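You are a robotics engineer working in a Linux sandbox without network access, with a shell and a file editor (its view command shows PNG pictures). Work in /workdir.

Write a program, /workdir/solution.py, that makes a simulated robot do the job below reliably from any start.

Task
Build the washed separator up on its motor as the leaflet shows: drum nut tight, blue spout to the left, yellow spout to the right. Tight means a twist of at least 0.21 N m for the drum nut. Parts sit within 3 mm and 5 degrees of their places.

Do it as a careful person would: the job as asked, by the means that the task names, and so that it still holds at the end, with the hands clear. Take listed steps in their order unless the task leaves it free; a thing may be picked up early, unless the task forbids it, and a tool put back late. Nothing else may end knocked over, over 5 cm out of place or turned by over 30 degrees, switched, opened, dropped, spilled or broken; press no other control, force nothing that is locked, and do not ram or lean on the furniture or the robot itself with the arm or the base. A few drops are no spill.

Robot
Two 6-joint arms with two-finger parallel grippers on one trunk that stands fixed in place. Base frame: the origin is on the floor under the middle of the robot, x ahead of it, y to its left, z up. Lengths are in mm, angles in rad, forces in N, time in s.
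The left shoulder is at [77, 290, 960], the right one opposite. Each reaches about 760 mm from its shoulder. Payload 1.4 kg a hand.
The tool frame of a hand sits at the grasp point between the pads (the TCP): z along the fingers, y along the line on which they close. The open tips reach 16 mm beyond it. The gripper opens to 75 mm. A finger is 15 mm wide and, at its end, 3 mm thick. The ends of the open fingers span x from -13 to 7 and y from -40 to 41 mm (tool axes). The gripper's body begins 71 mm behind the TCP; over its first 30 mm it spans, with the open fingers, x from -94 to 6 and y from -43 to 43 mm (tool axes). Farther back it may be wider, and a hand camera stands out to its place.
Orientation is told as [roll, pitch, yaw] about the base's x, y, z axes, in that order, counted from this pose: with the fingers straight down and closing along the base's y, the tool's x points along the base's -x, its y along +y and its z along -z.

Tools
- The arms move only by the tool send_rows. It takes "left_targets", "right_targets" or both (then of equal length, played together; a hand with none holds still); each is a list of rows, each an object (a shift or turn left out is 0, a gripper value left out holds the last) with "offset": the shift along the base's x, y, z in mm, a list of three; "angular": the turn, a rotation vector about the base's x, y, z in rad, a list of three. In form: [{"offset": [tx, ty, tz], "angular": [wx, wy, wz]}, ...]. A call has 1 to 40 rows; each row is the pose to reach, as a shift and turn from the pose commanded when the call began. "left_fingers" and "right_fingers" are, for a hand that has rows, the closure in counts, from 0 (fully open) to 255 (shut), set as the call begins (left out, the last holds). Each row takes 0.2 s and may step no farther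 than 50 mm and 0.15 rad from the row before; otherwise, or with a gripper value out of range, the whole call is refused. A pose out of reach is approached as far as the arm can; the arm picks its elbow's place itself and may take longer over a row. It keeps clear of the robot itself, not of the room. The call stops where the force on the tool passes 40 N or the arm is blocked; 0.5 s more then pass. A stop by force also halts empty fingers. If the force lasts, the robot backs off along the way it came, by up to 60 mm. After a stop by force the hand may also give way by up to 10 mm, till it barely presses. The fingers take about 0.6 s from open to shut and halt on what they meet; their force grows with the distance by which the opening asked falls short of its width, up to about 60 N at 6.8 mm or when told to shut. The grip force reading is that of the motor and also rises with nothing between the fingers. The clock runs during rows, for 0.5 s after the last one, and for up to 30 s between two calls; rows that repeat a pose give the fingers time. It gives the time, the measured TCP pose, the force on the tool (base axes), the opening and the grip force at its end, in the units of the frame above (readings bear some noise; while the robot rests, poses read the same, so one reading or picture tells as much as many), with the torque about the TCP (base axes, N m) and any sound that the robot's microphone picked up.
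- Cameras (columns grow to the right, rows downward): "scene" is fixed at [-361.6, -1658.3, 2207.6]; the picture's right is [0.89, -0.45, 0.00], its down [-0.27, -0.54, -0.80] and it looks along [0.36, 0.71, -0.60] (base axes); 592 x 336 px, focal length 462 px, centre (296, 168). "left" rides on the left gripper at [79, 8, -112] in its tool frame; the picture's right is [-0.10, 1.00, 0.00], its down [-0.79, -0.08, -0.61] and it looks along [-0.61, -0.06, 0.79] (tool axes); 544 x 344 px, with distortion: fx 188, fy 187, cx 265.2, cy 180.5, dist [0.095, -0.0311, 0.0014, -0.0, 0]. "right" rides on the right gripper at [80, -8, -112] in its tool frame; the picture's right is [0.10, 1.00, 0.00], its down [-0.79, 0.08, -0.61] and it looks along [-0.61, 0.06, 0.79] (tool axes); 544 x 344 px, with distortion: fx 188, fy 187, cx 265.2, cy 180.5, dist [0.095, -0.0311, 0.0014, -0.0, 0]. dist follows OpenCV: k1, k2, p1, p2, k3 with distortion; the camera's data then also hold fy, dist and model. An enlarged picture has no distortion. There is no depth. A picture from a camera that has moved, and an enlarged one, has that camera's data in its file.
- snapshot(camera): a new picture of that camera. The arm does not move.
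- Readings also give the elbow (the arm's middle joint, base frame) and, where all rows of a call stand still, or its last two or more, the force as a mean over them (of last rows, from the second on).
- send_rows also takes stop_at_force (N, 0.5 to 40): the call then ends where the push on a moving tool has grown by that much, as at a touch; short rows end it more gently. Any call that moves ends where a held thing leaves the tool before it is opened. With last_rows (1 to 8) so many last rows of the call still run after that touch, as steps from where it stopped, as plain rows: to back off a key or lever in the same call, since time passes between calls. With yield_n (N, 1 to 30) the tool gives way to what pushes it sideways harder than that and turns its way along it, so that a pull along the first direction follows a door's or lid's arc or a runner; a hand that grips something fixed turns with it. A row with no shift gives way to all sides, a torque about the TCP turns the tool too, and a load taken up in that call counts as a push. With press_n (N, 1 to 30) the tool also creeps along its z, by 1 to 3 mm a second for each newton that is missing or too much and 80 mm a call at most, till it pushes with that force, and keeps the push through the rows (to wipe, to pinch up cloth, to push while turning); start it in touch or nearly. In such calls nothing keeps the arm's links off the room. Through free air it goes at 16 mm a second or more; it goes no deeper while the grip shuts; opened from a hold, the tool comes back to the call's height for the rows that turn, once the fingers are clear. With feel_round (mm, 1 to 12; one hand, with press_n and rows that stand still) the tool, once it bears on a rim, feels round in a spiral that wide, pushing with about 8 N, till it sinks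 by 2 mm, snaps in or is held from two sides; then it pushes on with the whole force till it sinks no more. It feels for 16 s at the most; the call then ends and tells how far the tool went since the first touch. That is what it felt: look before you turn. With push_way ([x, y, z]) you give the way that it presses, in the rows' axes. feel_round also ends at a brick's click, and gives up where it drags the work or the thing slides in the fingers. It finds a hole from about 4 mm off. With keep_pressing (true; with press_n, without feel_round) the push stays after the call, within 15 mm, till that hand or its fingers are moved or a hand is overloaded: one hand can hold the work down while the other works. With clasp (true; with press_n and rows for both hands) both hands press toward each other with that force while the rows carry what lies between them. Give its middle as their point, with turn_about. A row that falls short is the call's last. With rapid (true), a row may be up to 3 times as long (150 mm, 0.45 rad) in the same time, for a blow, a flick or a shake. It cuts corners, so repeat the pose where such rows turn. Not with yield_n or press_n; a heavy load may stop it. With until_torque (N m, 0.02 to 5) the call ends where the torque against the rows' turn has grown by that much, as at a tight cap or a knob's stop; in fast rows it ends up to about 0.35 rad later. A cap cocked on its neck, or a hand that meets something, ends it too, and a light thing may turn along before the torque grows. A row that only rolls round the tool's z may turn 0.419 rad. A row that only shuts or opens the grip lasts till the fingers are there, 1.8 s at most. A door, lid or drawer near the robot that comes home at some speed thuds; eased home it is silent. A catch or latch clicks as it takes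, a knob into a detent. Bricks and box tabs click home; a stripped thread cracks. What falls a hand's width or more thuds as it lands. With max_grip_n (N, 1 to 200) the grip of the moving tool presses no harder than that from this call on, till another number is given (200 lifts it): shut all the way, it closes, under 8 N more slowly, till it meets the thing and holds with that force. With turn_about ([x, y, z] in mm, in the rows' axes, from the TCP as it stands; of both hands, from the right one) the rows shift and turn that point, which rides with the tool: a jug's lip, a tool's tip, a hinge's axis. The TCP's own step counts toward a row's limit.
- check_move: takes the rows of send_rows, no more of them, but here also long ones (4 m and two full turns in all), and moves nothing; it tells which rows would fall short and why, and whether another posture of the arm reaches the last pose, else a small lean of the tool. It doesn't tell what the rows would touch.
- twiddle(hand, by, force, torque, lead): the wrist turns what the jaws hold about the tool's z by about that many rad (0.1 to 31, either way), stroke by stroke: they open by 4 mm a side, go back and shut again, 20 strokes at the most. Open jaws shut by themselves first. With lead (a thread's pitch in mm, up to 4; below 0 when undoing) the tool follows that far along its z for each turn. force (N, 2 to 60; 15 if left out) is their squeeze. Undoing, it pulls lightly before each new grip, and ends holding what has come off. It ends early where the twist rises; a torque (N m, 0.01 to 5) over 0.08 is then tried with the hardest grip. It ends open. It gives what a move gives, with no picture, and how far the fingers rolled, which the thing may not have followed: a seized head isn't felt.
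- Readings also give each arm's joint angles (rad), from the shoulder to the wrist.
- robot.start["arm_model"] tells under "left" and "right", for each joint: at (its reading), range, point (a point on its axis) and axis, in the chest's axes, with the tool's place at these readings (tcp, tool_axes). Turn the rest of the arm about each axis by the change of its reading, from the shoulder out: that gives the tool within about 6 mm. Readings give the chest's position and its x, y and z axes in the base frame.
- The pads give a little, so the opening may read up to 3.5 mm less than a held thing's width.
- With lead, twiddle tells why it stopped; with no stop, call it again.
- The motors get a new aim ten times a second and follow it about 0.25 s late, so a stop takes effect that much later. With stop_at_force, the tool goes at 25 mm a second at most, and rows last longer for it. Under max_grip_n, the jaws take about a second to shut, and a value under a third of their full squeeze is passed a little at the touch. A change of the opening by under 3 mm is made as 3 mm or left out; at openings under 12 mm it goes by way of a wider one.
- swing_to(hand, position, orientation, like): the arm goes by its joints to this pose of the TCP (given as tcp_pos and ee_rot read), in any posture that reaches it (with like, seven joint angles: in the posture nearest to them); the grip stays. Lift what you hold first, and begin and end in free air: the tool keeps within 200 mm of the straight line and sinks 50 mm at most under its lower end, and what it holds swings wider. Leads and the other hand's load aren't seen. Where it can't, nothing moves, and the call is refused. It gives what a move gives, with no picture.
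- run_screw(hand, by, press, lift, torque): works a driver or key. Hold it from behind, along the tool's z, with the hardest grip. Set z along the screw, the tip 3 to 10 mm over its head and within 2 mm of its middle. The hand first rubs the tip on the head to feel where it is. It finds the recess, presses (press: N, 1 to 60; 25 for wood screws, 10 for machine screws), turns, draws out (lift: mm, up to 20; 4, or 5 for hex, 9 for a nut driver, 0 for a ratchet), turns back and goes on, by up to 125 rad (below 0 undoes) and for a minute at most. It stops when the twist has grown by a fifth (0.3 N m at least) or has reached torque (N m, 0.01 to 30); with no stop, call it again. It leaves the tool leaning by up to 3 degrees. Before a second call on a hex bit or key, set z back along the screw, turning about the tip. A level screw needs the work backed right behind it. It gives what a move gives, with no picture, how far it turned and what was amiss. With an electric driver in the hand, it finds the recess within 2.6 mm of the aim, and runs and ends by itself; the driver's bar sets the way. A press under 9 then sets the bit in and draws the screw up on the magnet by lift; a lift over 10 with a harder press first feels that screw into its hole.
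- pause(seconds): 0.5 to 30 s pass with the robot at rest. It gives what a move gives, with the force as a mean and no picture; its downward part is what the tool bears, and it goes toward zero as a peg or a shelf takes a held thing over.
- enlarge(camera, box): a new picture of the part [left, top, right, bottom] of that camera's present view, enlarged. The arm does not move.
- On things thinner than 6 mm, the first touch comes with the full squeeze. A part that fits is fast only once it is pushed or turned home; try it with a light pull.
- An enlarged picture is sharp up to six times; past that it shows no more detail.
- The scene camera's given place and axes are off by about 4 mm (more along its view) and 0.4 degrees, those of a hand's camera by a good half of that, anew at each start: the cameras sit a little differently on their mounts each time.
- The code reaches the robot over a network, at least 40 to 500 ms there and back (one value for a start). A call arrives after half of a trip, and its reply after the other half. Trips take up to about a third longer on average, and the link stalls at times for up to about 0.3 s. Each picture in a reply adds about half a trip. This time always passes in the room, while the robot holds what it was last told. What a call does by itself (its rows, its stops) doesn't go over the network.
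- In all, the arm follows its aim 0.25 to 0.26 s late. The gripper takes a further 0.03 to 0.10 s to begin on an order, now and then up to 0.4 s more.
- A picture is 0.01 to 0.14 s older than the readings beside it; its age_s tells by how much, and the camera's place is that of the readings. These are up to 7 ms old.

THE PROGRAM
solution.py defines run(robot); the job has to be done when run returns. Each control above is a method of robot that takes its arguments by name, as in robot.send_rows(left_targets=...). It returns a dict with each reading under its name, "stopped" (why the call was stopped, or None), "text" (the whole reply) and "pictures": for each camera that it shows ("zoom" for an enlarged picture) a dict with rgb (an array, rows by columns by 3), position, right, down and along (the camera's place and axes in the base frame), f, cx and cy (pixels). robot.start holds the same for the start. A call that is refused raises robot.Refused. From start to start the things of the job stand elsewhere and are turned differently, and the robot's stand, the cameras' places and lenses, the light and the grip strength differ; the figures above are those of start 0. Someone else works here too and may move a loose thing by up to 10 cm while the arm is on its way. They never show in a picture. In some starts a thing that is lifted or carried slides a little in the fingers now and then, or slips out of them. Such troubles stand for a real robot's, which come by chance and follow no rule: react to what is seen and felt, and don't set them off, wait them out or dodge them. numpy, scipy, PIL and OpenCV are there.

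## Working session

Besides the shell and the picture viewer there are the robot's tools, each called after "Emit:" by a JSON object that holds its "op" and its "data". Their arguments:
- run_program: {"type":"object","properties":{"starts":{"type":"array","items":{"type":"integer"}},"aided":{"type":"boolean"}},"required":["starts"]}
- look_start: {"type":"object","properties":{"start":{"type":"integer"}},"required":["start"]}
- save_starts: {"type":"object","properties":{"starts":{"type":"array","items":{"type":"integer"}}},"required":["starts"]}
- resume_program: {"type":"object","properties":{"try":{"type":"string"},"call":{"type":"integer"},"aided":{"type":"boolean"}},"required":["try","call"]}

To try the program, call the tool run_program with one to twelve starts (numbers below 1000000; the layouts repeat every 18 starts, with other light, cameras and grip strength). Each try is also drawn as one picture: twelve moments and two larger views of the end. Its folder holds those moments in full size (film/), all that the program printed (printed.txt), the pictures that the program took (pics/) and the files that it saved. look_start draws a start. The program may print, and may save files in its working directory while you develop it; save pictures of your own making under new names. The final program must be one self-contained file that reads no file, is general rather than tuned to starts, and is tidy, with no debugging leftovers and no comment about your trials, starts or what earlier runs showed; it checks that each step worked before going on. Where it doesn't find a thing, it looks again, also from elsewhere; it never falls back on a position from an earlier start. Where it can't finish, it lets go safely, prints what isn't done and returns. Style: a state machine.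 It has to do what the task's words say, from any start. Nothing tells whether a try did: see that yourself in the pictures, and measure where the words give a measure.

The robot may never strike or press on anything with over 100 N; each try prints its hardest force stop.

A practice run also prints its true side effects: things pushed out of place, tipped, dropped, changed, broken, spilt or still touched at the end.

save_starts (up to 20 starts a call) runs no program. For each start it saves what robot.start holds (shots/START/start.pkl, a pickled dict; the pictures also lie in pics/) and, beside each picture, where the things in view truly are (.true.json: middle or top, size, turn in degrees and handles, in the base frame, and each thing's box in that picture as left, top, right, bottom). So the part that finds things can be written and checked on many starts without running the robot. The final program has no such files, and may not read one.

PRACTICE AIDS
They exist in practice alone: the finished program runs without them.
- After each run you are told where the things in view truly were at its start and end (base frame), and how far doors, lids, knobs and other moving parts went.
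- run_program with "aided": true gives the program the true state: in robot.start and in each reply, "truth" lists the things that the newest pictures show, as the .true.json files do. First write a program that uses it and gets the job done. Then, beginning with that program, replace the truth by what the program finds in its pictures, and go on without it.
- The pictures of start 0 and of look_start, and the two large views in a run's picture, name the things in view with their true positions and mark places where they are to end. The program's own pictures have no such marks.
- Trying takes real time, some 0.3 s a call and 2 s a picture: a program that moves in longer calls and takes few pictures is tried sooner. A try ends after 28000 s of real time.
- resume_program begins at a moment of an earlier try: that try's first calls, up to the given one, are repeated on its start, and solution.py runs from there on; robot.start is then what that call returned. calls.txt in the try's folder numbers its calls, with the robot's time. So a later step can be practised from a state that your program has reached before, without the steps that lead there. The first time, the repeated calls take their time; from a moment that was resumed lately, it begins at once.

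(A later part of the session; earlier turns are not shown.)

Emit:
{"op": "run_program", "data": {"starts": [7,4], "aided": true}}

```text
start 7: the program ran to its end; ended at 42 s after 42 calls; force stops 0; side effects: none; picture: runs/009_start7/film.png
truly, at the start (base frame, mm): drum base middle [412.0, 113.0, 771.0], turned 144.0 degrees; rubber ring middle [565.0, -308.0, 752.0], turned -87.0 degrees; cone disc middle [462.0, -50.0, 758.0], turned -87.0 degrees; cone disc middle [467.0, -138.0, 758.0], turned -87.0 degrees; cone disc middle [472.0, -225.0, 758.0], turned -87.0 degrees; cone disc middle [477.0, -313.0, 758.0], turned -87.0 degrees; cone disc middle [550.0, -45.0, 758.0], turned -87.0 degrees; cone disc middle [555.0, -133.0, 758.0], turned -87.0 degrees; dividing disc middle [560.0, -220.0, 763.0], turned -87.0 degrees; drum cover middle [347.0, 2.0, 754.0], turned -69.0 degrees; skim milk spout middle [377.0, 312.0, 747.0], turned 82.0 degrees; cream spout middle [638.0, 253.0, 755.0], turned -21.0 degrees; float chamber middle [364.0, 619.0, 751.0], turned 125.0 degrees; float middle [338.0, -312.0, 741.0], turned 31.0 degrees; milk bowl middle [562.0, 488.0, 769.0], turned -76.0 degrees; milk plug middle [347.0, -216.0, 780.0], turned -83.0 degrees
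truly, at the end (base frame, mm): drum base middle [412.0, 113.0, 771.0], turned 144.0 degrees; rubber ring middle [565.0, -308.0, 752.0], turned -87.0 degrees; cone disc middle [462.0, -50.0, 758.0], turned -87.0 degrees; cone disc middle [467.0, -138.0, 758.0], turned -87.0 degrees; cone disc middle [472.0, -225.0, 758.0], turned -87.0 degrees; cone disc middle [477.0, -313.0, 758.0], turned -87.0 degrees; cone disc middle [550.0, -45.0, 758.0], turned -87.0 degrees; cone disc middle [555.0, -133.0, 758.0], turned -87.0 degrees; dividing disc middle [560.0, -220.0, 763.0], turned -87.0 degrees; drum cover middle [347.0, 2.0, 754.0], turned -69.0 degrees; skim milk spout middle [377.0, 312.0, 747.0], turned 82.0 degrees; cream spout middle [638.0, 253.0, 755.0], turned -21.0 degrees; float chamber middle [364.0, 619.0, 751.0], turned 125.0 degrees; float middle [338.0, -312.0, 741.0], turned 31.0 degrees; milk bowl middle [562.0, 488.0, 769.0], turned -76.0 degrees; milk plug middle [347.0, -216.0, 780.0], turned -83.0 degrees
Traceback (most recent call last):
  File "solution.py", line 5, in run
    missing=eyes.survey()
  File "/workdir/src/f_find.py", line 200, in survey
    self.travel(arm, *self.post_pose(arm, post), opening=Arm.WIDEST)
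    ~~~~~~~~~~~^^^^^^^^^^^^^^^^^^^^^^^^^^^^^^^^^^^^^^^^^^^^^^^^^^^^^
  File "/workdir/src/f_find.py", line 23, in travel
    self.go(arm, arm.joints(pos, rot), opening, part)
    ~~~~~~~^^^^^^^^^^^^^^^^^^^^^^^^^^^^^^^^^^^^^^^^^^
  File "/workdir/src/f_find.py", line 27, in go
    raise Trouble('a pose is out of reach')
sol.Trouble: a pose is out of reach

start 4: the program ran to its end; ended at 88 s after 84 calls; force stops 0; side effects: none; picture: runs/009_start4/film.png
truly, at the start (base frame, mm): drum base middle [396.0, -190.0, 771.0], turned -134.0 degrees; rubber ring middle [591.0, -606.0, 752.0], turned -95.0 degrees; cone disc middle [527.0, -335.0, 758.0], turned -95.0 degrees; cone disc middle [519.0, -422.0, 758.0], turned -95.0 degrees; cone disc middle [511.0, -510.0, 758.0], turned -95.0 degrees; cone disc middle [504.0, -597.0, 758.0], turned -95.0 degrees; cone disc middle [615.0, -342.0, 758.0], turned -95.0 degrees; cone disc middle [607.0, -430.0, 758.0], turned -95.0 degrees; dividing disc middle [599.0, -518.0, 763.0], turned -95.0 degrees; drum cover middle [360.0, -301.0, 754.0], turned 171.0 degrees; skim milk spout middle [376.0, 63.0, 747.0], turned 106.0 degrees; cream spout middle [587.0, -5.0, 755.0], turned 13.0 degrees; float chamber middle [454.0, 316.0, 751.0], turned -12.0 degrees; float middle [340.0, -683.0, 741.0], turned 143.0 degrees; milk bowl middle [644.0, 191.0, 769.0], turned -81.0 degrees; milk plug middle [404.0, -429.0, 780.0], turned -122.0 degrees
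truly, at the end (base frame, mm): drum base middle [396.0, -190.0, 771.0], turned -134.0 degrees; rubber ring middle [591.0, -606.0, 752.0], turned -95.0 degrees; cone disc middle [527.0, -335.0, 758.0], turned -95.0 degrees; cone disc middle [519.0, -422.0, 758.0], turned -95.0 degrees; cone disc middle [511.0, -510.0, 758.0], turned -95.0 degrees; cone disc middle [504.0, -597.0, 758.0], turned -95.0 degrees; cone disc middle [615.0, -342.0, 758.0], turned -95.0 degrees; cone disc middle [607.0, -430.0, 758.0], turned -95.0 degrees; dividing disc middle [599.0, -518.0, 763.0], turned -95.0 degrees; drum cover middle [360.0, -301.0, 754.0], turned 171.0 degrees; skim milk spout middle [376.0, 63.0, 747.0], turned 106.0 degrees; cream spout middle [587.0, -5.0, 755.0], turned 13.0 degrees; float chamber middle [454.0, 316.0, 751.0], turned -12.0 degrees; float middle [340.0, -683.0, 741.0], turned 143.0 degrees; milk bowl middle [644.0, 191.0, 769.0], turned -81.0 degrees; milk plug middle [404.0, -429.0, 780.0], turned -122.0 degrees
Traceback (most recent call last):
  File "solution.py", line 5, in run
    missing=eyes.survey()
  File "/workdir/src/f_find.py", line 200, in survey
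    self.travel(arm, *self.post_pose(arm, post), opening=Arm.WIDEST)
    ~~~~~~~~~~~^^^^^^^^^^^^^^^^^^^^^^^^^^^^^^^^^^^^^^^^^^^^^^^^^^^^^
  File "/workdir/src/f_find.py", line 23, in travel
    self.go(arm, arm.joints(pos, rot), opening, part)
    ~~~~~~~^^^^^^^^^^^^^^^^^^^^^^^^^^^^^^^^^^^^^^^^^^
  File "/workdir/src/f_find.py", line 27, in go
    raise Trouble('a pose is out of reach')
sol.Trouble: a pose is out of reach
```

```bash
cd /workdir && ls && wc -l src/*.py && cat src/a_geo.py src/b_vis.py
```

```text
__pycache__
cal1.py
cal2.py
cal3.py
dev.py
f1.py
f2.py
geom.py
gm.py
kin.py
lib.py
m1.py
m2.py
m3.py
meas.py
mont.py
pics
runs
shots
solution.py
src
start0
t1.py
t2.py
v
vis.py
  159 src/a_geo.py
  334 src/b_vis.py
  129 src/ba_parts.py
  119 src/c_cal.py
  203 src/d_arm.py
  242 src/e_plan.py
  217 src/f_find.py
 1403 total
import cv2
import numpy as np
from scipy.sparse.csgraph import dijkstra
from scipy.spatial import Delaunay
from scipy.spatial.distance import cdist
from scipy.spatial.transform import Rotation

# Lengths are in mm and angles in rad. A hand's attitude is the identity with the fingers straight
# down and the camera on the robot's side; "hand axes" are the base axes carried along with it.
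HANDS = ('left', 'right')
UP = np.array([0., 0., 1.])
FLAT = np.array([1., 1., 0.])
LEVEL = np.eye(3)
DEG = np.pi / 180


class Trouble(Exception):
    """A step did not work."""


def norm(v):
    return np.linalg.norm(v, axis=-1)


def unit(v):
    return v / (norm(v)[..., None] + 1e-12)


def wrap(angle):
    return (angle + np.pi) % (2 * np.pi) - np.pi


def bearing(v):
    return np.arctan2(v[..., 1], v[..., 0])


def about(axis, angle):
    """Rotation matrices about the x, y or z axis (0, 1, 2)."""
    angle = np.asarray(angle, float)
    i, j = (axis + 1) % 3, (axis + 2) % 3
    m = np.zeros(angle.shape + (3, 3))
    m[..., axis, axis] = 1
    m[..., i, i] = m[..., j, j] = np.cos(angle)
    m[..., j, i] = np.sin(angle)
    m[..., i, j] = -m[..., j, i]
    return m


def turn(vector):
    vector = np.asarray(vector, float)
    return Rotation.from_rotvec(vector.reshape(-1, 3)).as_matrix().reshape(vector.shape + (3,))


def turn_vector(matrix):
    return Rotation.from_matrix(matrix).as_rotvec()


def swing(a, b):
    """The shortest rotation from direction a to direction b."""
    axis = np.cross(a, b)
    return turn(unit(axis) * np.arctan2(norm(axis), np.dot(a, b)))


def apply(matrix, v):
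    return (matrix @ np.asarray(v, float)[..., None])[..., 0]


def inverse(matrix):
    return np.swapaxes(matrix, -1, -2)


def attitude(yaw, pitch):
    """Fingers leaning by pitch from straight down toward the bearing yaw, jaws level."""
    return about(2, yaw) @ about(1, -np.asarray(pitch, float))


def lean(rot):
    return np.arccos(np.clip(rot[2, 2], -1, 1))


# ---------------------------------------------------------------- the arms' kinematics

UPPER_ARM = np.array([0., 0., 264.])
FOREARM = np.array([245., 0., 60.])
SHOULDER = np.array([20., 0., 0.])
WRIST = np.array([0., 0., -74.])
TOOL = np.array([-44., 0., -166.3])
JOINT_LOW = np.array([-2.0, -1.0, 0.55, -1.53, -1.53, -2.05])
JOINT_HIGH = np.array([2.0, 2.05, 2.75, 1.53, 1.53, 2.05])
LINK_MASS = (1.24, 0.85, 0.46, 0.35, 0.8)


def chain(q):
    """TCP, attitude, joint points and joint axes, from the foot of the arm."""
    q = np.moveaxis(q, -1, 0)
    plane = about(2, q[0])
    shoulder = apply(plane, SHOULDER)
    elbow = shoulder + apply(plane @ about(1, q[1]), UPPER_ARM)
    cuff = elbow + apply(plane @ about(1, q[1] + q[2] - np.pi / 2), FOREARM)
    pitched = plane @ about(1, q[1] + q[2] + q[3] - np.pi)
    wrist = cuff + apply(pitched, WRIST)
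    rot = pitched @ about(0, q[4]) @ about(2, q[5])
    side = plane[..., 1]
    return (wrist + apply(rot, TOOL), rot, [0 * shoulder, shoulder, elbow, cuff, wrist, wrist],
            [plane[..., 2], side, side, side, pitched[..., 0], rot[..., 2]])


def joints_for(pos, rot):
    """The elbow-up joint angles for a pose; a pose out of reach gives a stretched elbow."""
    wrist = pos - apply(rot, TOOL)
    yaw = bearing(wrist)
    back = about(2, -yaw)
    m = back @ rot
    pitch = np.arctan2(m[..., 0, 2], m[..., 2, 2])
    cuff = apply(back, wrist) - apply(about(1, pitch), WRIST) - SHOULDER
    a, b = norm(UPPER_ARM), norm(FOREARM)
    bend = np.arccos(np.clip((norm(cuff) ** 2 - a * a - b * b) / (2 * a * b), -1, 1))
    lift = np.arctan2(cuff[..., 0], cuff[..., 2]) - np.arctan2(b * np.sin(bend), a + b * np.cos(bend))
    elbow = bend + np.arctan2(FOREARM[2], FOREARM[0])
    return np.stack([yaw, lift, elbow, pitch + np.pi - lift - elbow,
                     -np.arcsin(np.clip(m[..., 1, 2], -1, 1)),
                     np.arctan2(m[..., 1, 0], m[..., 1, 1])], -1)


def joint_room(q):
    return np.minimum(q - JOINT_LOW, JOINT_HIGH - q).min(-1)


def gravity_torques(q):
    _, rot, p, axes = chain(q)
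    centres = [(p[1] + p[2]) / 2, (p[2] + p[3]) / 2, 0.4 * p[3] + 0.6 * p[4] + 30 * axes[4], p[4],
               p[4] + apply(rot, [-8, 0, -70])]
    torques = np.zeros(q.shape)
    for j in range(1, 6):
        arm = sum(m * (c - p[j]) for m, c in zip(LINK_MASS[j - 1:], centres[j - 1:]))
        torques[..., j] = 9.81e-3 * (arm[..., 0] * axes[j][..., 1] - arm[..., 1] * axes[j][..., 0])
    return torques


# How a real arm departs from its readings. Each error has a usual value and a spread.
ZERO, GIVE, FOOT_TILT, FOOT_SHIFT, CAMERA_SHIFT, CAMERA_TURN = (
    slice(0, 6), slice(6, 12), slice(12, 15), slice(15, 18), slice(18, 21), slice(21, 24))
USUAL = np.r_[np.zeros(6), np.array([0, .04, 0, .45, .7, 0]) * DEG, np.zeros(12)]
SPREAD = np.r_[np.array([.6, 1, 1.2, 3.5, 1.5, 2.5, 0, .03, .08, .3, .4, 0, .5, .9, 0]) * DEG,
               12, 3, 2.5, 1.4, 1.4, 1.4, np.full(3, .2 * DEG)]
PLAY_BY_MOTION = np.array([.1, 0, 0, 0, .03, .03]) * DEG
PLAY_BY_WEIGHT = np.array([0, 0, 0, .06, .06, .06]) * DEG


def joint_errors(errors, torques, slack):
    return (errors[..., ZERO] + errors[..., GIVE] * torques
            + PLAY_BY_WEIGHT * np.tanh(torques / 0.03) - PLAY_BY_MOTION * slack)


def true_pose(errors, q, torques, slack):
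    """Where the hand really is, from the nominal foot, at the read joint angles q."""
    pos, rot, _, _ = chain(q + joint_errors(errors, torques, slack))
    tilt = turn(errors[..., FOOT_TILT])
    return apply(tilt, pos) + errors[..., FOOT_SHIFT], tilt @ rot


# ---------------------------------------------------------------- round parts and how they look

# Hue and its tolerance in degrees, then the ranges of saturation and of brightness.
COLOURS = {'red': (3, 11, 0.6, 1, 0.1, 1), 'orange': (20, 8, 0.7, 1, 0.2, 1), 'yellow': (42, 12, 0.7, 1, 0.15, 1),
           'green': (128, 25, 0.45, 1, 0.08, 1), 'blue': (215, 18, 0.48, 1, 0.07, 1),
           'brass': (38, 16, 0.3, 0.9, 0.18, 1), 'pale': (0, 180, 0, 0.42, 0.25, 1), 'black': (0, 180, 0, 1, 0, 0.24)}


class Shape:
    """A solid of revolution standing on z = 0.

    profile: its (r, z) outline. rims: circles that show as edges, (r, z, side, weight), where
    side 1 means brighter inside the circle and -1 outside; a fifth number is the radius of a bead
    along the circle, whose outer (or, below 0, inner) contour shows. flanks: (r, z, r, z, weight) cones
    whose contour shows. patches: (r, z) circles that have the part's colour.
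    """
    CELL = 0.25
    BORDER = 45

    def __init__(self, profile, colour=None, rims=(), flanks=(), patches=()):
        self.colour = colour
        self.profile = np.array(profile, float)
        self.rims = np.array([(*rim, 0)[:5] for rim in rims], float)
        self.flanks = np.array(flanks, float).reshape(-1, 5)
        self.patches = np.array(patches, float).reshape(-1, 2)
        self.radius, self.top = self.profile.max(0)
        self.bottom = self.profile[:, 1].min()
        self.corner = np.array([0, self.bottom - self.BORDER])
        size = (np.array([self.radius, self.top]) + self.BORDER - self.corner) / self.CELL
        air = np.ones(size[::-1].astype(int), np.uint8)
        cv2.fillPoly(air, [np.rint((self.profile - self.corner) / self.CELL).astype(np.int32)], 0)
        self.distances = cv2.distanceTransform(air, cv2.DIST_L2, 5) * self.CELL

    def distance(self, points):
        """How far the points are from the solid: 0 inside it, and BORDER at most."""
        row = np.rint((points[..., 2] - self.corner[1]) / self.CELL).astype(int)
        col = np.rint(np.hypot(points[..., 0], points[..., 1]) / self.CELL).astype(int)
        rows, cols = self.distances.shape
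        return np.minimum(self.distances[np.clip(row, 0, rows - 1), np.minimum(col, cols - 1)], self.BORDER)

    def hides(self, points, eye):
        """Which points this solid hides from the eye (both in its own frame)."""
        ray = unit(eye - points)
        a = norm(ray[:, :2]) ** 2 + 1e-9
        b = (points[:, :2] * ray[:, :2]).sum(1)
        root = np.sqrt(np.maximum(b * b - a * (norm(points[:, :2]) ** 2 - self.radius ** 2), 0))
        rise = np.where(abs(ray[:, 2]) < 1e-6, 1e-6, ray[:, 2])
        slab = (np.array([[self.bottom], [self.top]]) - points[:, 2]) / rise
        near = np.maximum(np.maximum((-b - root) / a, slab.min(0)), 1.5)
        far = np.minimum(np.minimum((root - b) / a, slab.max(0)), norm(eye - points))
        hidden = np.zeros(len(points), bool)
        k = far > near
        if not k.any():
            return hidden
        depth = near[k, None] + (far - near)[k, None] * np.linspace(0, 1, 70)
        hidden[k] = (self.distance(points[k, None] + depth[..., None] * ray[k, None]) == 0).any(1)
        return hidden

    def edges(self, eye, gap):
        """Points of the edges that the eye sees: rows of point, tangent, side and weight."""
        rows = []
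        for r, z, side, weight, bead in self.rims:
            a = np.linspace(0, 2 * np.pi, int(np.clip(2 * np.pi * r / gap, 12, 170)), endpoint=False)
            c, s, one = np.cos(a), np.sin(a), np.ones(len(a))
            points, tangents = np.c_[r * c, r * s, z * one], np.c_[-s, c, 0 * one]
            points += bead * unit(np.cross(tangents, eye - points))
            rows.append(np.c_[points, tangents, side * one, weight * one])
        for r1, z1, r2, z2, weight in self.flanks:
            k = (r1 + (r2 - r1) * (eye[2] - z1) / (z2 - z1)) / (norm(eye[:2]) + 1e-6)
            for a in bearing(eye) + np.arccos(k) * np.array([1, -1]) if abs(k) < 0.9 else ():
                low, high = apply(about(2, a), [[r1, 0, z1], [r2, 0, z2]])
                t = np.linspace(0.1, 0.9, int(np.clip(norm(high - low) / gap, 2, 50)))[:, None]
                rows.append(np.c_[low + t * (high - low), unit(high - low) + 0 * t, 0 * t, weight + 0 * t])
        rows = np.vstack(rows)
        level = abs(rows[:, 5:6]) < 1e-6
        lifted = rows[:, :3] + np.where(level, 0, 0.6) * unit(rows[:, :3] * FLAT)
        return rows[~self.hides(lifted, eye)]

    def skin(self, eye):
        """Points of the coloured patches that the eye sees."""
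        a = np.linspace(0, 2 * np.pi, 14, endpoint=False)
        points = np.vstack([np.c_[r * np.cos(a), r * np.sin(a), z + 0 * a] for r, z in self.patches])
        return points[~self.hides(points, eye)]


class Body:
    """A shape at a place."""

    def __init__(self, shape, pos, rot=LEVEL):
        self.shape, self.pos, self.rot = shape, np.array(pos, float), rot

    def local(self, points):
        return (points - self.pos) @ self.rot

    def point(self, height):
        return self.pos + height * self.rot[:, 2]

    def hides(self, points, eye):
        return self.shape.hides(self.local(points), self.local(eye))


def mirrored(points, gap):
    return [(np.array(points, float) + [0, gap / 2, 0]) * [1, side, 1] for side in (1, -1)]


# Convex pieces of a finger (from its pad outward) and of the gripper's body, in hand axes.
FINGER_TIP = [(-7, 0, -16), (-7, 3, -16), (6, 0, -16), (6, 2, -16), (13.5, 0, -6), (26, 0, 12),
              (26, 3, 12), (-7, 6.5, 12), (-7, 0, 12)]
FINGER_ROOT = [(26, 0, 12), (26, 3, 12), (-7, 6.5, 12), (-7, 0, 12), (-7, 23.5, 47), (-7, 25, 68),
               (-7, 0, 68), (60, 0, 64), (60, 16, 64)]
PALM = [(x, y, z) for x in (-6, 70) for y in (-44, 44) for z in (64, 100)]
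FINGER_POINT = np.array([-6., 1.7, -15.5])


class View:
    """A picture with its camera's place."""

    def __init__(self, picture, eye=None, axes=None):
        self.rgb = np.asarray(picture['rgb'])
        self.image = cv2.GaussianBlur(self.rgb.astype(np.float32), (0, 0), 0.7)
        self.size = np.array(self.rgb.shape[1::-1])
        self.focal = np.array([picture['f'], picture.get('fy', picture['f'])], float)
        self.centre = np.array([picture['cx'], picture['cy']]) - 0.5
        self.distortion = picture.get('dist')
        self.eye, self.axes = camera_place(picture) if eye is None else (eye, axes)
        self.hidden = np.zeros(self.rgb.shape[:2], np.uint8)
        self.hidden[[0, 1, -2, -1]] = self.hidden[:, [0, 1, -2, -1]] = 1
        self.maps = {}

    def project(self, points):
        c = (points - self.eye) @ self.axes
        n = c[..., :2] / np.maximum(c[..., 2:], 1.0)
        if self.distortion is not None:
            k1, k2, p1, p2 = self.distortion[:4]
            x, y = n[..., 0], n[..., 1]
            r = np.minimum(x * x + y * y, 3.2)
            gain = 1 + k1 * r + k2 * r * r
            n = np.stack([x * gain + 2 * p1 * x * y + p2 * (r + 2 * x * x),
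                          y * gain + p1 * (r + 2 * y * y) + 2 * p2 * x * y], -1)
        return n * self.focal + self.centre

    def pixel_size(self, point):
        return max((point - self.eye) @ self.axes[:, 2], 40.0) / self.focal[0]

    def at(self, image, pixels):
        """The image's values at the nearest pixels."""
        p = np.clip(pixels + 0.5, 0, self.size - 1).astype(int)
        return image[p[..., 1], p[..., 0]]

    def sees(self, points):
        return self.at(self.hidden, self.project(points)) == 0

    def hide(self, solids, margin):
        """Marks what the convex solids cover, with a margin in pixels."""
        mask = np.zeros_like(self.hidden)
        for points in solids:
            pixels = np.rint(np.clip(self.project(points), -4000, 4000)).astype(np.int32)
            cv2.fillConvexPoly(mask, cv2.convexHull(pixels), 1)
        self.hidden |= cv2.dilate(mask, np.ones((2 * margin + 1,) * 2, np.uint8))

    def coloured(self, colour):
        if colour not in self.maps:
            hue, tolerance, *ranges = COLOURS[colour]
            h, s, v = cv2.split(cv2.cvtColor(self.image / 255, cv2.COLOR_RGB2HSV))
            self.maps[colour] = ((abs((h - hue + 180) % 360 - 180) <= tolerance) & (self.hidden == 0)
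                                 & (s >= ranges[0]) & (s <= ranges[1]) & (v >= ranges[2]) & (v <= ranges[3]))
        return self.maps[colour]

    def colour_share(self, colour, points):
        """The share of the shown points (last axis) that have the colour."""
        pixels = self.project(points)
        shown = (self.at(self.hidden, pixels) == 0).sum(-1)
        return self.at(self.coloured(colour), pixels).sum(-1) / np.maximum(shown, 0.4 * points.shape[-2] + 0.1)

    def edge_share(self, points, tangents, weights, blur):
        """How well lines through the points (last axis) lie on the picture's edges, 0 to 1."""
        pixels = self.project(points)
        angle = 2 * bearing(self.project(points + 0.1 * tangents) - pixels)
        field = self.at(self.edge_map(blur), pixels)
        shown = (self.at(self.hidden, pixels) == 0) @ weights
        return (-(field[..., 0] * np.cos(angle) + field[..., 1] * np.sin(angle)) @ weights
                / np.maximum(shown, 0.6 * weights.sum() + 1e-6))

    def edge_map(self, blur):
        """Edge strength times the cosine and sine of twice the edge's angle."""
        if blur not in self.maps:
            gx, gy = (cv2.Sobel(self.image, cv2.CV_32F, *d) / 4 for d in ((1, 0), (0, 1)))
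            xx, xy, yy = (gx * gx).sum(2), (gx * gy).sum(2), (gy * gy).sum(2)
            strength = np.sqrt(xx + yy) / (self.image.mean(2) + 30)
            gain = strength / (strength + 0.25) / (xx + yy + 1e-3) * (self.hidden == 0)
            self.maps[blur] = cv2.GaussianBlur(np.dstack([(xx - yy) * gain, 2 * xy * gain]), (0, 0), blur)
        return self.maps[blur]

    def nearest_edges(self, pixels, normals, sides, spread):
        """How far along each normal the likeliest edge lies, and how clear it is (0 to 1)."""
        t = np.arange(-int(2.5 * spread) - 2, int(2.5 * spread) + 2.1, 0.5)
        line = pixels[:, None] + t[:, None] * normals[:, None]
        along = 1.5 * normals[:, None, ::-1] * [1, -1]
        colours = sum(cv2.remap(self.image, (line + k * along).astype(np.float32), None, cv2.INTER_LINEAR,
                                borderMode=cv2.BORDER_REPLICATE) for k in (-1, 0, 1)) / 3
        step = colours[:, 4:] - colours[:, :-4]
        size = norm(step)
        contrast = (size / (colours[:, 2:-2].mean(2) + 30))[:, 1:-1]
        trust = np.where(step.sum(2)[:, 1:-1] * sides[:, None] > 0, 0.3, 1.0)
        peak = (size[:, 1:-1] >= size[:, :-2]) & (size[:, 1:-1] > size[:, 2:]) & (contrast > 0.06)
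        merit = peak * trust * contrast / (contrast + 0.25) * np.exp(-0.5 * (t[3:-3] / spread) ** 2)
        n, k = np.arange(len(pixels)), merit.argmax(1)
        a, b, c = size[n, k], size[n, k + 1], size[n, k + 2]
        offset = t[k + 3] + 0.25 * (a - c) / np.minimum(a - 2 * b + c, -1e-6)
        return offset, peak[n, k] * trust[n, k] * contrast[n, k] / (contrast[n, k] + 0.12)


def camera_place(picture):
    axes = np.array([picture['right'], picture['down'], picture['along']], float).T
    return np.array(picture['position'], float), Rotation.from_matrix(axes).as_matrix()


def visible_edges(view, body, others, gap):
    """The body's edge rows (own frame) that no other body hides, a gap of pixels apart."""
    rows = body.shape.edges(body.local(view.eye), gap * view.pixel_size(body.pos))
    for other in others:
        rows = rows[~other.hides(body.pos + rows[:, :3] @ body.rot.T, view.eye)]
    return rows


def pixels_and_normals(view, body, rows):
    points = body.pos + rows[:, :3] @ body.rot.T
    pixels = view.project(points)
    tangents = unit(view.project(points + 0.1 * rows[:, 3:6] @ body.rot.T) - pixels)
    return points, pixels, tangents[:, ::-1] * [-1, 1]


class Fit(Body):
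    """A body drawn onto the edges of a picture, starting from a guess.

    leeway: how far the guess may be off, in x, y, z and in lean. support and colour: the shares
    of its edges and of its skin that the picture bears out.
    The measurement and its covariance are those of the picture alone.
    """

    def __init__(self, view, guess, leeway, others=(), spread=4.0, shift=(0, 0, 0)):
        super().__init__(guess.shape, guess.pos + shift, guess.rot)
        prior = np.diag(1 / np.r_[leeway, leeway[3]] ** 2)
        moved = np.r_[shift, 0., 0.]
        self.support = self.count = self.colour = 0.0
        self.measured, self.covariance = guess, np.diag([1e4, 1e4, 1e4, 1, 1])
        for k, width in enumerate(np.geomspace(spread, 1.0, 7)):
            if k % 3 == 0:
                rows = visible_edges(view, self, others, 4)
            points, pixels, normals = pixels_and_normals(view, self, rows)
            weight = rows[:, 7] * (view.at(view.hidden, pixels) == 0)
            if weight.sum() < 8:
                return
            outward = view.project(points + 0.1 * unit(rows[:, :3] * FLAT) @ self.rot.T) - pixels
            offset, clear = view.nearest_edges(
                pixels, normals, rows[:, 6] * np.sign((outward * normals).sum(1)), width)
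            motions = [*np.eye(3), *(np.cross(axis, points - self.pos) for axis in np.eye(3)[:2])]
            slope = np.stack([((view.project(points + 1e-3 * m) - pixels) * normals).sum(1) / 1e-3
                              for m in motions], 1)
            step = np.zeros(5)
            for _ in range(4):
                pull = weight * clear / (1 + ((offset - slope @ step) / (0.6 * width)) ** 2) / width ** 2
                information = slope.T @ (slope * pull[:, None])
                step = np.linalg.solve(information + prior, slope.T @ (pull * offset) - prior @ moved)
            moved += step
            self.pos, self.rot = self.pos + step[:3], turn(np.r_[step[3:], 0]) @ self.rot
        miss = offset - slope @ step
        self.count = weight.sum()
        self.support = (weight * (clear > 0.25) * (abs(miss) < 1.0)).sum() / self.count
        skin = self.pos + self.shape.skin(self.local(view.eye)) @ self.rot.T
        for other in others:
            skin = skin[~other.hides(skin, view.eye)]
        self.colour = view.colour_share(self.shape.colour, skin)
        self.covariance = np.linalg.inv(information + np.diag(1 / np.array([40, 40, 40, .2, .2]) ** 2))
        free = self.covariance @ (slope.T @ (pull * miss))
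        self.measured = Body(self.shape, self.pos + free[:3], turn(np.r_[free[3:], 0]) @ self.rot)


def grid(reach, step):
    """Shifts that fill the box of the given half sides."""
    axes = [np.arange(-int(r / s), int(r / s) + 1) * s for r, s in zip(reach, np.broadcast_to(step, 3))]
    return np.stack(np.meshgrid(*axes), -1).reshape(-1, 3)


def peaks(places, scores, apart, count):
    """The indices of the best places that lie apart from each other."""
    chosen, scores = [], scores.copy()
    while len(chosen) < count and np.isfinite(scores).any():
        chosen.append(scores.argmax())
        scores[norm(places - places[chosen[-1]]) < apart] = -np.inf
    return chosen


def match(view, guess, leeway, others=()):
    """Seeks the body round the guess and fits it; the best of a few beginnings wins."""
    leeway = np.array(leeway, float)
    pixel = view.pixel_size(guess.pos)
    along = unit(guess.pos - view.eye)
    across = unit(np.cross(along, view.axes[:, 1]))
    frame = np.array([across, np.cross(along, across)])
    reach = 2.5 * norm(frame * leeway[:3])
    step = max(1.5 * pixel, reach.max() / 14)
    shifts = grid([*reach, 0], step)[:, :2] @ frame
    shifts -= np.outer((shifts / leeway[:3] ** 2) @ along / (along ** 2 / leeway[:3] ** 2).sum(), along)
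    rows = visible_edges(view, guess, others, 4)
    rows = rows[::len(rows) // 140 + 1]
    scores = view.edge_share(guess.pos + shifts[:, None] + rows[:, :3] @ guess.rot.T, rows[:, 3:6] @ guess.rot.T,
                             rows[:, 7], round(step / pixel / 2 + 0.5))
    scores *= np.exp(-0.03 * norm(shifts / leeway[:3]) ** 2)
    fits = [Fit(view, guess, leeway, others, max(3.0, 1.2 * step / pixel), shifts[k])
            for k in peaks(shifts, scores, 2.5 * step, 3) if scores[k] >= 0.7 * scores.max()]
    return max(fits or [Fit(view, guess, leeway, others)], key=lambda fit: fit.support)


def seek(view, shape, places, count):
    """The likeliest of the places for an upright body of this shape, each with its score."""
    places = places[view.sees(places + shape.top / 2 * UP)]
    ray = view.eye - places
    bands = np.rint(np.arctan2(ray[:, 2], norm(ray * FLAT)) / 0.2)
    scores = np.zeros(len(places))
    for band in np.unique(bands):
        k = np.flatnonzero(bands == band)
        distance = np.median(norm(ray[k]))
        eye = distance * np.array([np.cos(0.2 * band), 0, np.sin(0.2 * band)])
        facing = inverse(about(2, bearing(ray[k])))
        share = view.colour_share(shape.colour, places[k, None] + shape.skin(eye) @ facing)
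        k, facing, share = k[share > 0.4], facing[share > 0.4], share[share > 0.4]
        rows = shape.edges(eye, 3 * distance / view.focal[0])
        rows = rows[::len(rows) // 90 + 1]
        scores[k] = share * view.edge_share(places[k, None] + rows[:, :3] @ facing, rows[:, 3:6] @ facing,
                                            rows[:, 7], 1)
    return [(scores[k], places[k]) for k in peaks(places, scores, 0.9 * shape.radius, count) if scores[k] > 0.06]
```

```bash
cd /workdir && cat src/ba_parts.py src/c_cal.py
```

```text
# ---------------------------------------------------------------- the separator's parts

class Grip:
    """How a part is held: the pads' point `pad` (x, z in hand axes) meets it at this height, on
    its axis or, with an offset, on its wall. The jaws come with a gap on each side."""

    def __init__(self, height, width, gap, force, pad=(0, -9), offset=0.0):
        self.height, self.width, self.force, self.offset = height, width, force, offset
        self.opening = width + 2 * gap
        self.pad = np.array([pad[0], 0., pad[1]])

    def hand_place(self, foot, rot, side):
        """The TCP for a hand with this attitude on an upright part with its foot there."""
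        return foot + self.height * UP + side * self.offset * rot[..., 1] - apply(rot, self.pad)


class Kind:
    """A sort of part. Heights are those of its foot over the table: rest where it is laid out,
    clear where it passes over what takes it, mouth where it begins to engage, seat when home.
    It is let go `drop` over its seat, and lifted by `lift` to get it free."""

    def __init__(self, name, shape, grip, rest, clear, mouth, seat, drop=0.0, lift=25.0, tube=None):
        self.name, self.shape, self.grip, self.tube = name, shape, grip, tube
        self.rest, self.clear, self.mouth, self.seat, self.drop, self.lift = rest, clear, mouth, seat, drop, lift


def spout_shape(colour, top):
    return Shape([(40, 0), (51, 0), (51, 6), (58, 6), (58, top), (51.9, top), (51.9, 7.4), (41, 7.4), (41, 15), (40, 15)],
                 colour, [(58, top, 0, 1), (51.87, top, 0, 1), (58, 6, 0, .6)], [(58, 6, 58, top, .5)],
                 [(55, top), (58, top / 2 + 3), (51.8, top - 8)])


MOTOR = Shape([(0, 0), (76, 0), (76, 8.7), (67, 8.7), (58, 86), (58, 106), (51.9, 106), (51.9, 86), (13.7, 86),
               (13.7, 87.5), (5, 87.5), (5, 98), (3.7, 100), (0, 100)], 'pale',
              [(58, 106, 0, 1), (51.89, 106, 0, 1), (13.68, 87.57, 0, 1), (76.1, 0.7, 0, .5), (51.9, 85.9, 0, .3)],
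              patches=[(55, 106), (35, 86), (58, 95), (71, 8.7)])
BASE = Kind('drum base', Shape(
    [(0, 0), (35, 0), (35, 17.5), (29.65, 17.5), (29.65, 19), (26.5, 19), (14.5, 32), (14.5, 33.7), (9, 33.7), (9, 81),
     (7.4, 83), (5.9, 83), (5.9, 45), (0, 45)], 'pale',
    [(35, 17.5, 1, 1), (29.65, 17.5, 0, .3), (14.48, 33.7, 0, .7), (5.86, 83, -1, 1.5), (7.44, 83, 0, .7)],
    [(9, 34, 9, 80, 1)], [(32.3, 17.5), (21, 25), (11.8, 33.7)]),
    Grip(60, 18, 10, 60), rest=0, clear=116, mouth=100, seat=87.5)
RING = Kind('rubber ring', Shape(
    [(31, 2), (32.5, 0.4), (34, 2), (32.5, 3.6)], 'black',
    [(32.35, 2, -1, 1, 2), (32.35, 2, 1, 1, -2)], patches=[(32.5, 4)]),
    Grip(2, 4, 6, 12, (-1.5, -12), 32.5), rest=20, clear=180, mouth=113, seat=105, drop=8)
DISC = Kind('cone disc', Shape(
    [(27.7, 0), (29, 0), (14.6, 16.35), (9.7, 16.35), (9.7, 15.4), (14.1, 15.4)], 'pale',
    [(29, 0, 0, 1), (14.6, 16.35, 0, .6), (9.7, 16.35, 0, 1)], [(29, 0, 14.6, 16.35, 1)], [(22, 8), (12, 16.35)]),
    Grip(0.3, 58, 6, 20, (-1.5, -12)), rest=20, clear=179, mouth=155, seat=106.5, drop=9, lift=32)
DIVIDER = Kind('dividing disc', Shape(
    [(27.7, 0), (29, 0), (14.6, 16.35), (13.5, 16.35), (13.5, 26.7), (9.65, 26.7), (9.65, 15.4), (14.1, 15.4)], 'red',
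    [(29, 0, 0, 1), (13.47, 26.7, 0, 1), (9.62, 26.7, 0, 1), (13.47, 16.3, 0, .5)], [(29, 0, 14.6, 16.35, 1)],
    [(22, 8), (11.6, 26.7)]),
    Grip(25, 27, 8, 30, (-1, -11)), rest=20, clear=179, mouth=155, seat=120.3, drop=2, lift=32)
COVER = Kind('drum cover', Shape(
    [(31, 0), (34.5, 0), (34.5, 19.5), (17.5, 38.75), (17.5, 48), (9.7, 48), (9.7, 39), (14, 39), (31, 19)], 'pale',
    [(34.5, 19.5, 1, 1), (17.5, 48, 1, 1), (9.7, 48, -1, 1), (17.5, 38.75, 0, .6)], [(34.5, 19.5, 17.5, 38.75, .7)],
    [(26, 29.2), (13.6, 48)]),
    Grip(47, 35, 8, 60, (-1, -11)), rest=0, clear=179, mouth=131.5, seat=108.5)
NUT = Kind('drum nut', Shape(
    [(9.2, 0), (16, 0), (16, 11), (15, 12), (9.2, 12)], 'brass',
    [(15.3, 12, 1, 1), (9.22, 12, -1, 1.5)], patches=[(12.2, 12)]),
    Grip(9.5, 32, 8, 60, (-1, -11)), rest=0, clear=178, mouth=170.5, seat=156.5)
SKIM_SPOUT = Kind('blue spout', spout_shape('blue', 34), Grip(27, 6, 7, 60, offset=55),
                  rest=0, clear=180, mouth=106, seat=100, tube=np.pi / 2)
CREAM_SPOUT = Kind('yellow spout', spout_shape('yellow', 50), Grip(43, 6, 7, 60, offset=55),
                   rest=0, clear=180, mouth=134, seat=128, tube=-np.pi / 2)
CHAMBER = Kind('float chamber', Shape(
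    [(0, 0), (51, 0), (51, 6), (58, 6), (58, 10.2), (29.5, 10.2), (29.5, 43), (26.8, 43), (26.8, 9), (0, 9)], 'pale',
    [(58, 10.2, 0, 1), (29.53, 43, 0, 1), (26.79, 43, 0, 1), (58, 6, 0, .5)], [(29.5, 11, 29.5, 43, .3)],
    [(50, 10.2), (38, 10.2), (28.2, 43)]),
    Grip(30, 59, 8, 60), rest=0, clear=188, mouth=178, seat=172)
FLOAT = Kind('float', Shape(
    [(0, 0), (23.5, 0), (23.5, 9), (22, 10.6), (6, 10.6), (6, 21), (5, 22), (0, 22)], 'orange',
    [(23.5, 8.8, 0, 1), (23.5, 1.1, 0, 1), (6.05, 10.6, 0, .5), (5.7, 21.2, 0, .3)], patches=[(19, 10.6), (12, 10.6)]),
    Grip(20, 12, 6, 25, (-1, -11)), rest=0, clear=224, mouth=215, seat=181, drop=6)
BOWL = Kind('milk bowl', Shape(
    [(6, 0), (30, 0), (30, 12), (58, 15), (73, 26), (81, 50), (83, 76), (85.6, 76.5), (85.6, 78), (81.5, 78), (79, 50),
     (71, 28), (57, 18), (9.5, 15), (9.5, 26.5), (6, 26.5)], 'pale',
    [(85.65, 78, 1, .7), (81.5, 78, 0, 1), (6, 26.5, -1, 1.5), (9.5, 26.5, 0, .7)],
    patches=[(83.5, 78), (20, 16), (36, 17)]),
    Grip(70, 3, 10, 60, offset=80.5), rest=0, clear=226, mouth=215, seat=207)
PLUG = Kind('milk plug', Shape(
    [(0, 0), (4.5, 0), (4.5, 76), (11, 76), (11, 89), (10, 90), (0, 90)], 'green',
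    [(10.85, 89.5, 0, 1), (10.8, 76.2, 0, 1)], [(4.5, 30, 4.5, 76, 1), (11, 76, 11, 89, 1)],
    [(6, 90), (11, 83), (4.5, 50)]),
    Grip(85, 22, 8, 30), rest=5, clear=245, mouth=233, seat=220, lift=34)
DISC_PITCH = 2.3
LEAFLET = [BASE, RING] + 6 * [DISC] + [DIVIDER, COVER, NUT, SKIM_SPOUT, CREAM_SPOUT, CHAMBER, FLOAT, BOWL, PLUG]

# What the parts are laid out on, measured from their feet.
PEG = Shape([(0, -20), (58, -20), (58, -11), (13, -11), (9, 19.5), (0, 19.5)])
BOARD = Shape([(0, -20), (58, -20), (58, -11), (0, -11)])
STAND = Shape([(0, -5), (26, -5), (26, 19), (0, 19)])
SUPPORTS = {DISC: PEG, DIVIDER: PEG, RING: BOARD, PLUG: STAND}
RAILS = np.array([(x, y, -3, 3.5) for x in np.linspace(-36, 36, 13) for y in (-14, 14)])
TUBE = np.array([(x, 0, 18 - (x - 58) * 0.08, 11.5 - (x - 58) * 0.03) for x in np.linspace(64, 128, 7)])
LUG_EDGES = np.array([(x, side * y, 4, 0, 1, 0) for side in (1, -1) for x in (-10, 10) for y in np.linspace(80, 96, 9)])


def tube_bearing(view, body, others, reach=np.pi):
    """Where a spout's tube points, as a turn from the body's x axis, or None if it is not seen."""
    angles = np.arange(-reach, reach, 0.25 * DEG)
    line = np.c_[np.linspace(72, 126, 10), np.zeros(10), np.linspace(17, 12.5, 10)]
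    points = body.pos + line @ inverse(about(2, angles)) @ body.rot.T
    pixels = view.project(points)
    shown = view.at(view.hidden, pixels) == 0
    for other in (body, *others):
        shown &= ~other.hides(points.reshape(-1, 3), view.eye).reshape(shown.shape)
    hits = view.at(view.coloured(body.shape.colour), pixels) & shown
    middle = np.convolve(np.tile(hits.sum(1), 3), np.ones(31), 'same')[len(angles):2 * len(angles)].argmax()
    near = abs(wrap(angles - angles[middle])) < 0.25
    offsets = wrap(angles[near] - angles[middle])[:, None]
    width = hits[near].sum(0) * 0.25 * DEG * line[:, 0]
    whole = (width > 12) & (width < 45) & (shown[near] | (abs(offsets) > 15 / line[:, 0])).all(0)
    if whole.sum() < 3:
        return None
    return angles[middle] + np.median((offsets * hits[near]).sum(0)[whole] / hits[near].sum(0)[whole])


def lug_scores(view, motor, angles):
    """How well the motor's two lugs show for each turn of the motor."""
    facing = inverse(about(2, angles))
    shown = ~motor.hides(motor.pos + LUG_EDGES[:, :3], view.eye)
    edges = LUG_EDGES[shown]
    return shown.mean() * view.edge_share(motor.pos + edges[:, :3] @ facing, edges[:, 3:] @ facing, np.ones(len(edges)), 1)


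# ---------------------------------------------------------------- learning the arms' errors

class Posture:
    """An arm's read joint angles, with the state of the play in its gears (-1 to 1)."""

    def __init__(self, q, slack=0):
        self.q, self.slack, self.torques = q, slack, gravity_torques(q)


class Calibration:
    """Finds each arm's errors from all that its camera has seen of upright things."""
    TABLE_GUESS = (730.0, 20.0)
    WORK_POSE = np.array([340., 0., -160.])

    def __init__(self, feet, mounts):
        self.feet, self.mounts = feet, mounts
        self.scaled = {hand: np.zeros(len(SPREAD)) for hand in HANDS}
        self.table = self.TABLE_GUESS[0]
        self.landmarks = []
        self.sightings = {hand: [] for hand in HANDS}
        self.tips = {hand: [] for hand in HANDS}
        self.home = Posture(joints_for(self.WORK_POSE, LEVEL))

    def errors(self, hand):
        return USUAL + SPREAD * self.scaled[hand]

    def mount(self, hand, errors=None):
        """The camera's place and axes in hand axes."""
        errors = self.errors(hand) if errors is None else errors
        eye, axes = self.mounts[hand]
        return eye + errors[..., CAMERA_SHIFT], axes @ turn(errors[..., CAMERA_TURN])

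    def hand_pose(self, hand, posture, errors=None):
        errors = self.errors(hand) if errors is None else errors
        pos, rot = true_pose(errors, posture.q, posture.torques, posture.slack)
        return pos + self.feet[hand], rot

    def camera_pose(self, hand, posture, errors=None):
        pos, rot = self.hand_pose(hand, posture, errors)
        eye, axes = self.mount(hand, errors)
        return pos + apply(rot, eye), rot @ axes

    def joints(self, hand, pos, rot, slack=0):
        """The joint readings at which the hand truly has this pose."""
        errors = self.errors(hand)
        back = turn(-errors[FOOT_TILT])
        q = joints_for(apply(back, pos - self.feet[hand] - errors[FOOT_SHIFT]), back @ rot)
        return q - joint_errors(errors, gravity_torques(q - errors[ZERO]), slack)

    def new_landmark(self, pos):
        self.landmarks.append(np.array(pos[:2]))
        return len(self.landmarks) - 1

    def add(self, hand, view, fit, landmark, height):
        """Takes in a fit of an upright thing that stands so high over the table."""
        ray = fit.pos - view.eye
        noise = fit.covariance + np.diag([.5, .5, .5, .2 * DEG, .2 * DEG]) ** 2
        noise[:3, :3] += np.outer(ray, ray) * 0.004 ** 2
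        self.sightings[hand].append((
            view.posture.q, view.posture.slack, view.axes, fit.measured.pos - view.eye,
            fit.measured.rot[:, 2], np.linalg.inv(np.linalg.cholesky(noise)), landmark, height))

    def place(self, landmark, height):
        return np.r_[self.landmarks[landmark], self.table + height]

    def misfits(self, hand, scaled, sightings, places):
        """Weighted misfits of the sightings for each row of scaled errors, and their slopes by place."""
        q, slack, axes_then, offset, axis, whiten = sightings
        eye, axes = self.camera_pose(hand, Posture(q, slack), (USUAL + SPREAD * scaled)[:, None])
        back = axes_then @ inverse(axes)
        miss = np.concatenate([apply(back, places - eye) - offset, np.cross(axis, back[..., 2])[..., :2]], -1)
        return apply(whiten, miss), whiten[..., :3] @ back[0]

    def side_misfits(self, hand, scaled):
        """Misfits of the fingertips' images, and of a TCP that is read nearly right at work."""
        errors = USUAL + SPREAD * scaled
        rows = [(self.hand_pose(hand, self.home, errors)[0] - self.feet[hand] - self.WORK_POSE) / 2.5]
        eye, axes = self.mount(hand, errors)
        for point, ray in self.tips[hand]:
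            seen = apply(inverse(axes), point - eye)
            rows.append((seen[:, :2] - ray * seen[:, 2:]) / 0.3)
        return np.hstack(rows)

    def solve(self, rounds=2):
        n = len(SPREAD)
        size = 2 * n + 1 + 2 * len(self.landmarks)
        for _ in range(rounds):
            normal = np.diag(np.r_[np.ones(2 * n), self.TABLE_GUESS[1] ** -2, np.full(size - 2 * n - 1, 1e-5)])
            pull = np.zeros(size)
            pull[2 * n] = (self.TABLE_GUESS[0] - self.table) / self.TABLE_GUESS[1] ** 2
            for k, hand in enumerate(HANDS):
                own = slice(k * n, (k + 1) * n)
                trial = self.scaled[hand] + 1e-3 * np.eye(n + 1, n, -1)
                side = self.side_misfits(hand, trial)
                slope = (side[1:] - side[0]) / 1e-3
                normal[own, own] += slope @ slope.T
                pull[own] -= slope @ side[0] + self.scaled[hand]
                if not self.sightings[hand]:
                    continue
                data = [np.array(column) for column in zip(*self.sightings[hand])]
                marks, heights = data[-2:]
                places = np.c_[np.array(self.landmarks)[marks], self.table + heights]
                miss, by_place = self.misfits(hand, trial, data[:-2], places)
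                slope = np.zeros((len(marks), 5, size))
                slope[..., own] = np.moveaxis(miss[1:] - miss[0], 0, -1) / 1e-3
                slope[..., 2 * n] = by_place[..., 2]
                for axis in (0, 1):
                    slope[np.arange(len(marks)), :, 2 * n + 1 + 2 * marks + axis] = by_place[..., axis]
                trust = np.repeat(1 / np.sqrt(1 + norm(miss[0]) ** 2 / 12), 5)
                slope = slope.reshape(-1, size)
                normal += slope.T @ (slope * trust[:, None])
                pull -= slope.T @ (trust * miss[0].ravel())
            step = np.linalg.solve(normal, pull)
            for k, hand in enumerate(HANDS):
                self.scaled[hand] = self.scaled[hand] + step[k * n:(k + 1) * n]
            self.table += step[2 * n]
            self.landmarks = [p + d for p, d in zip(self.landmarks, step[2 * n + 1:].reshape(-1, 2))]
```

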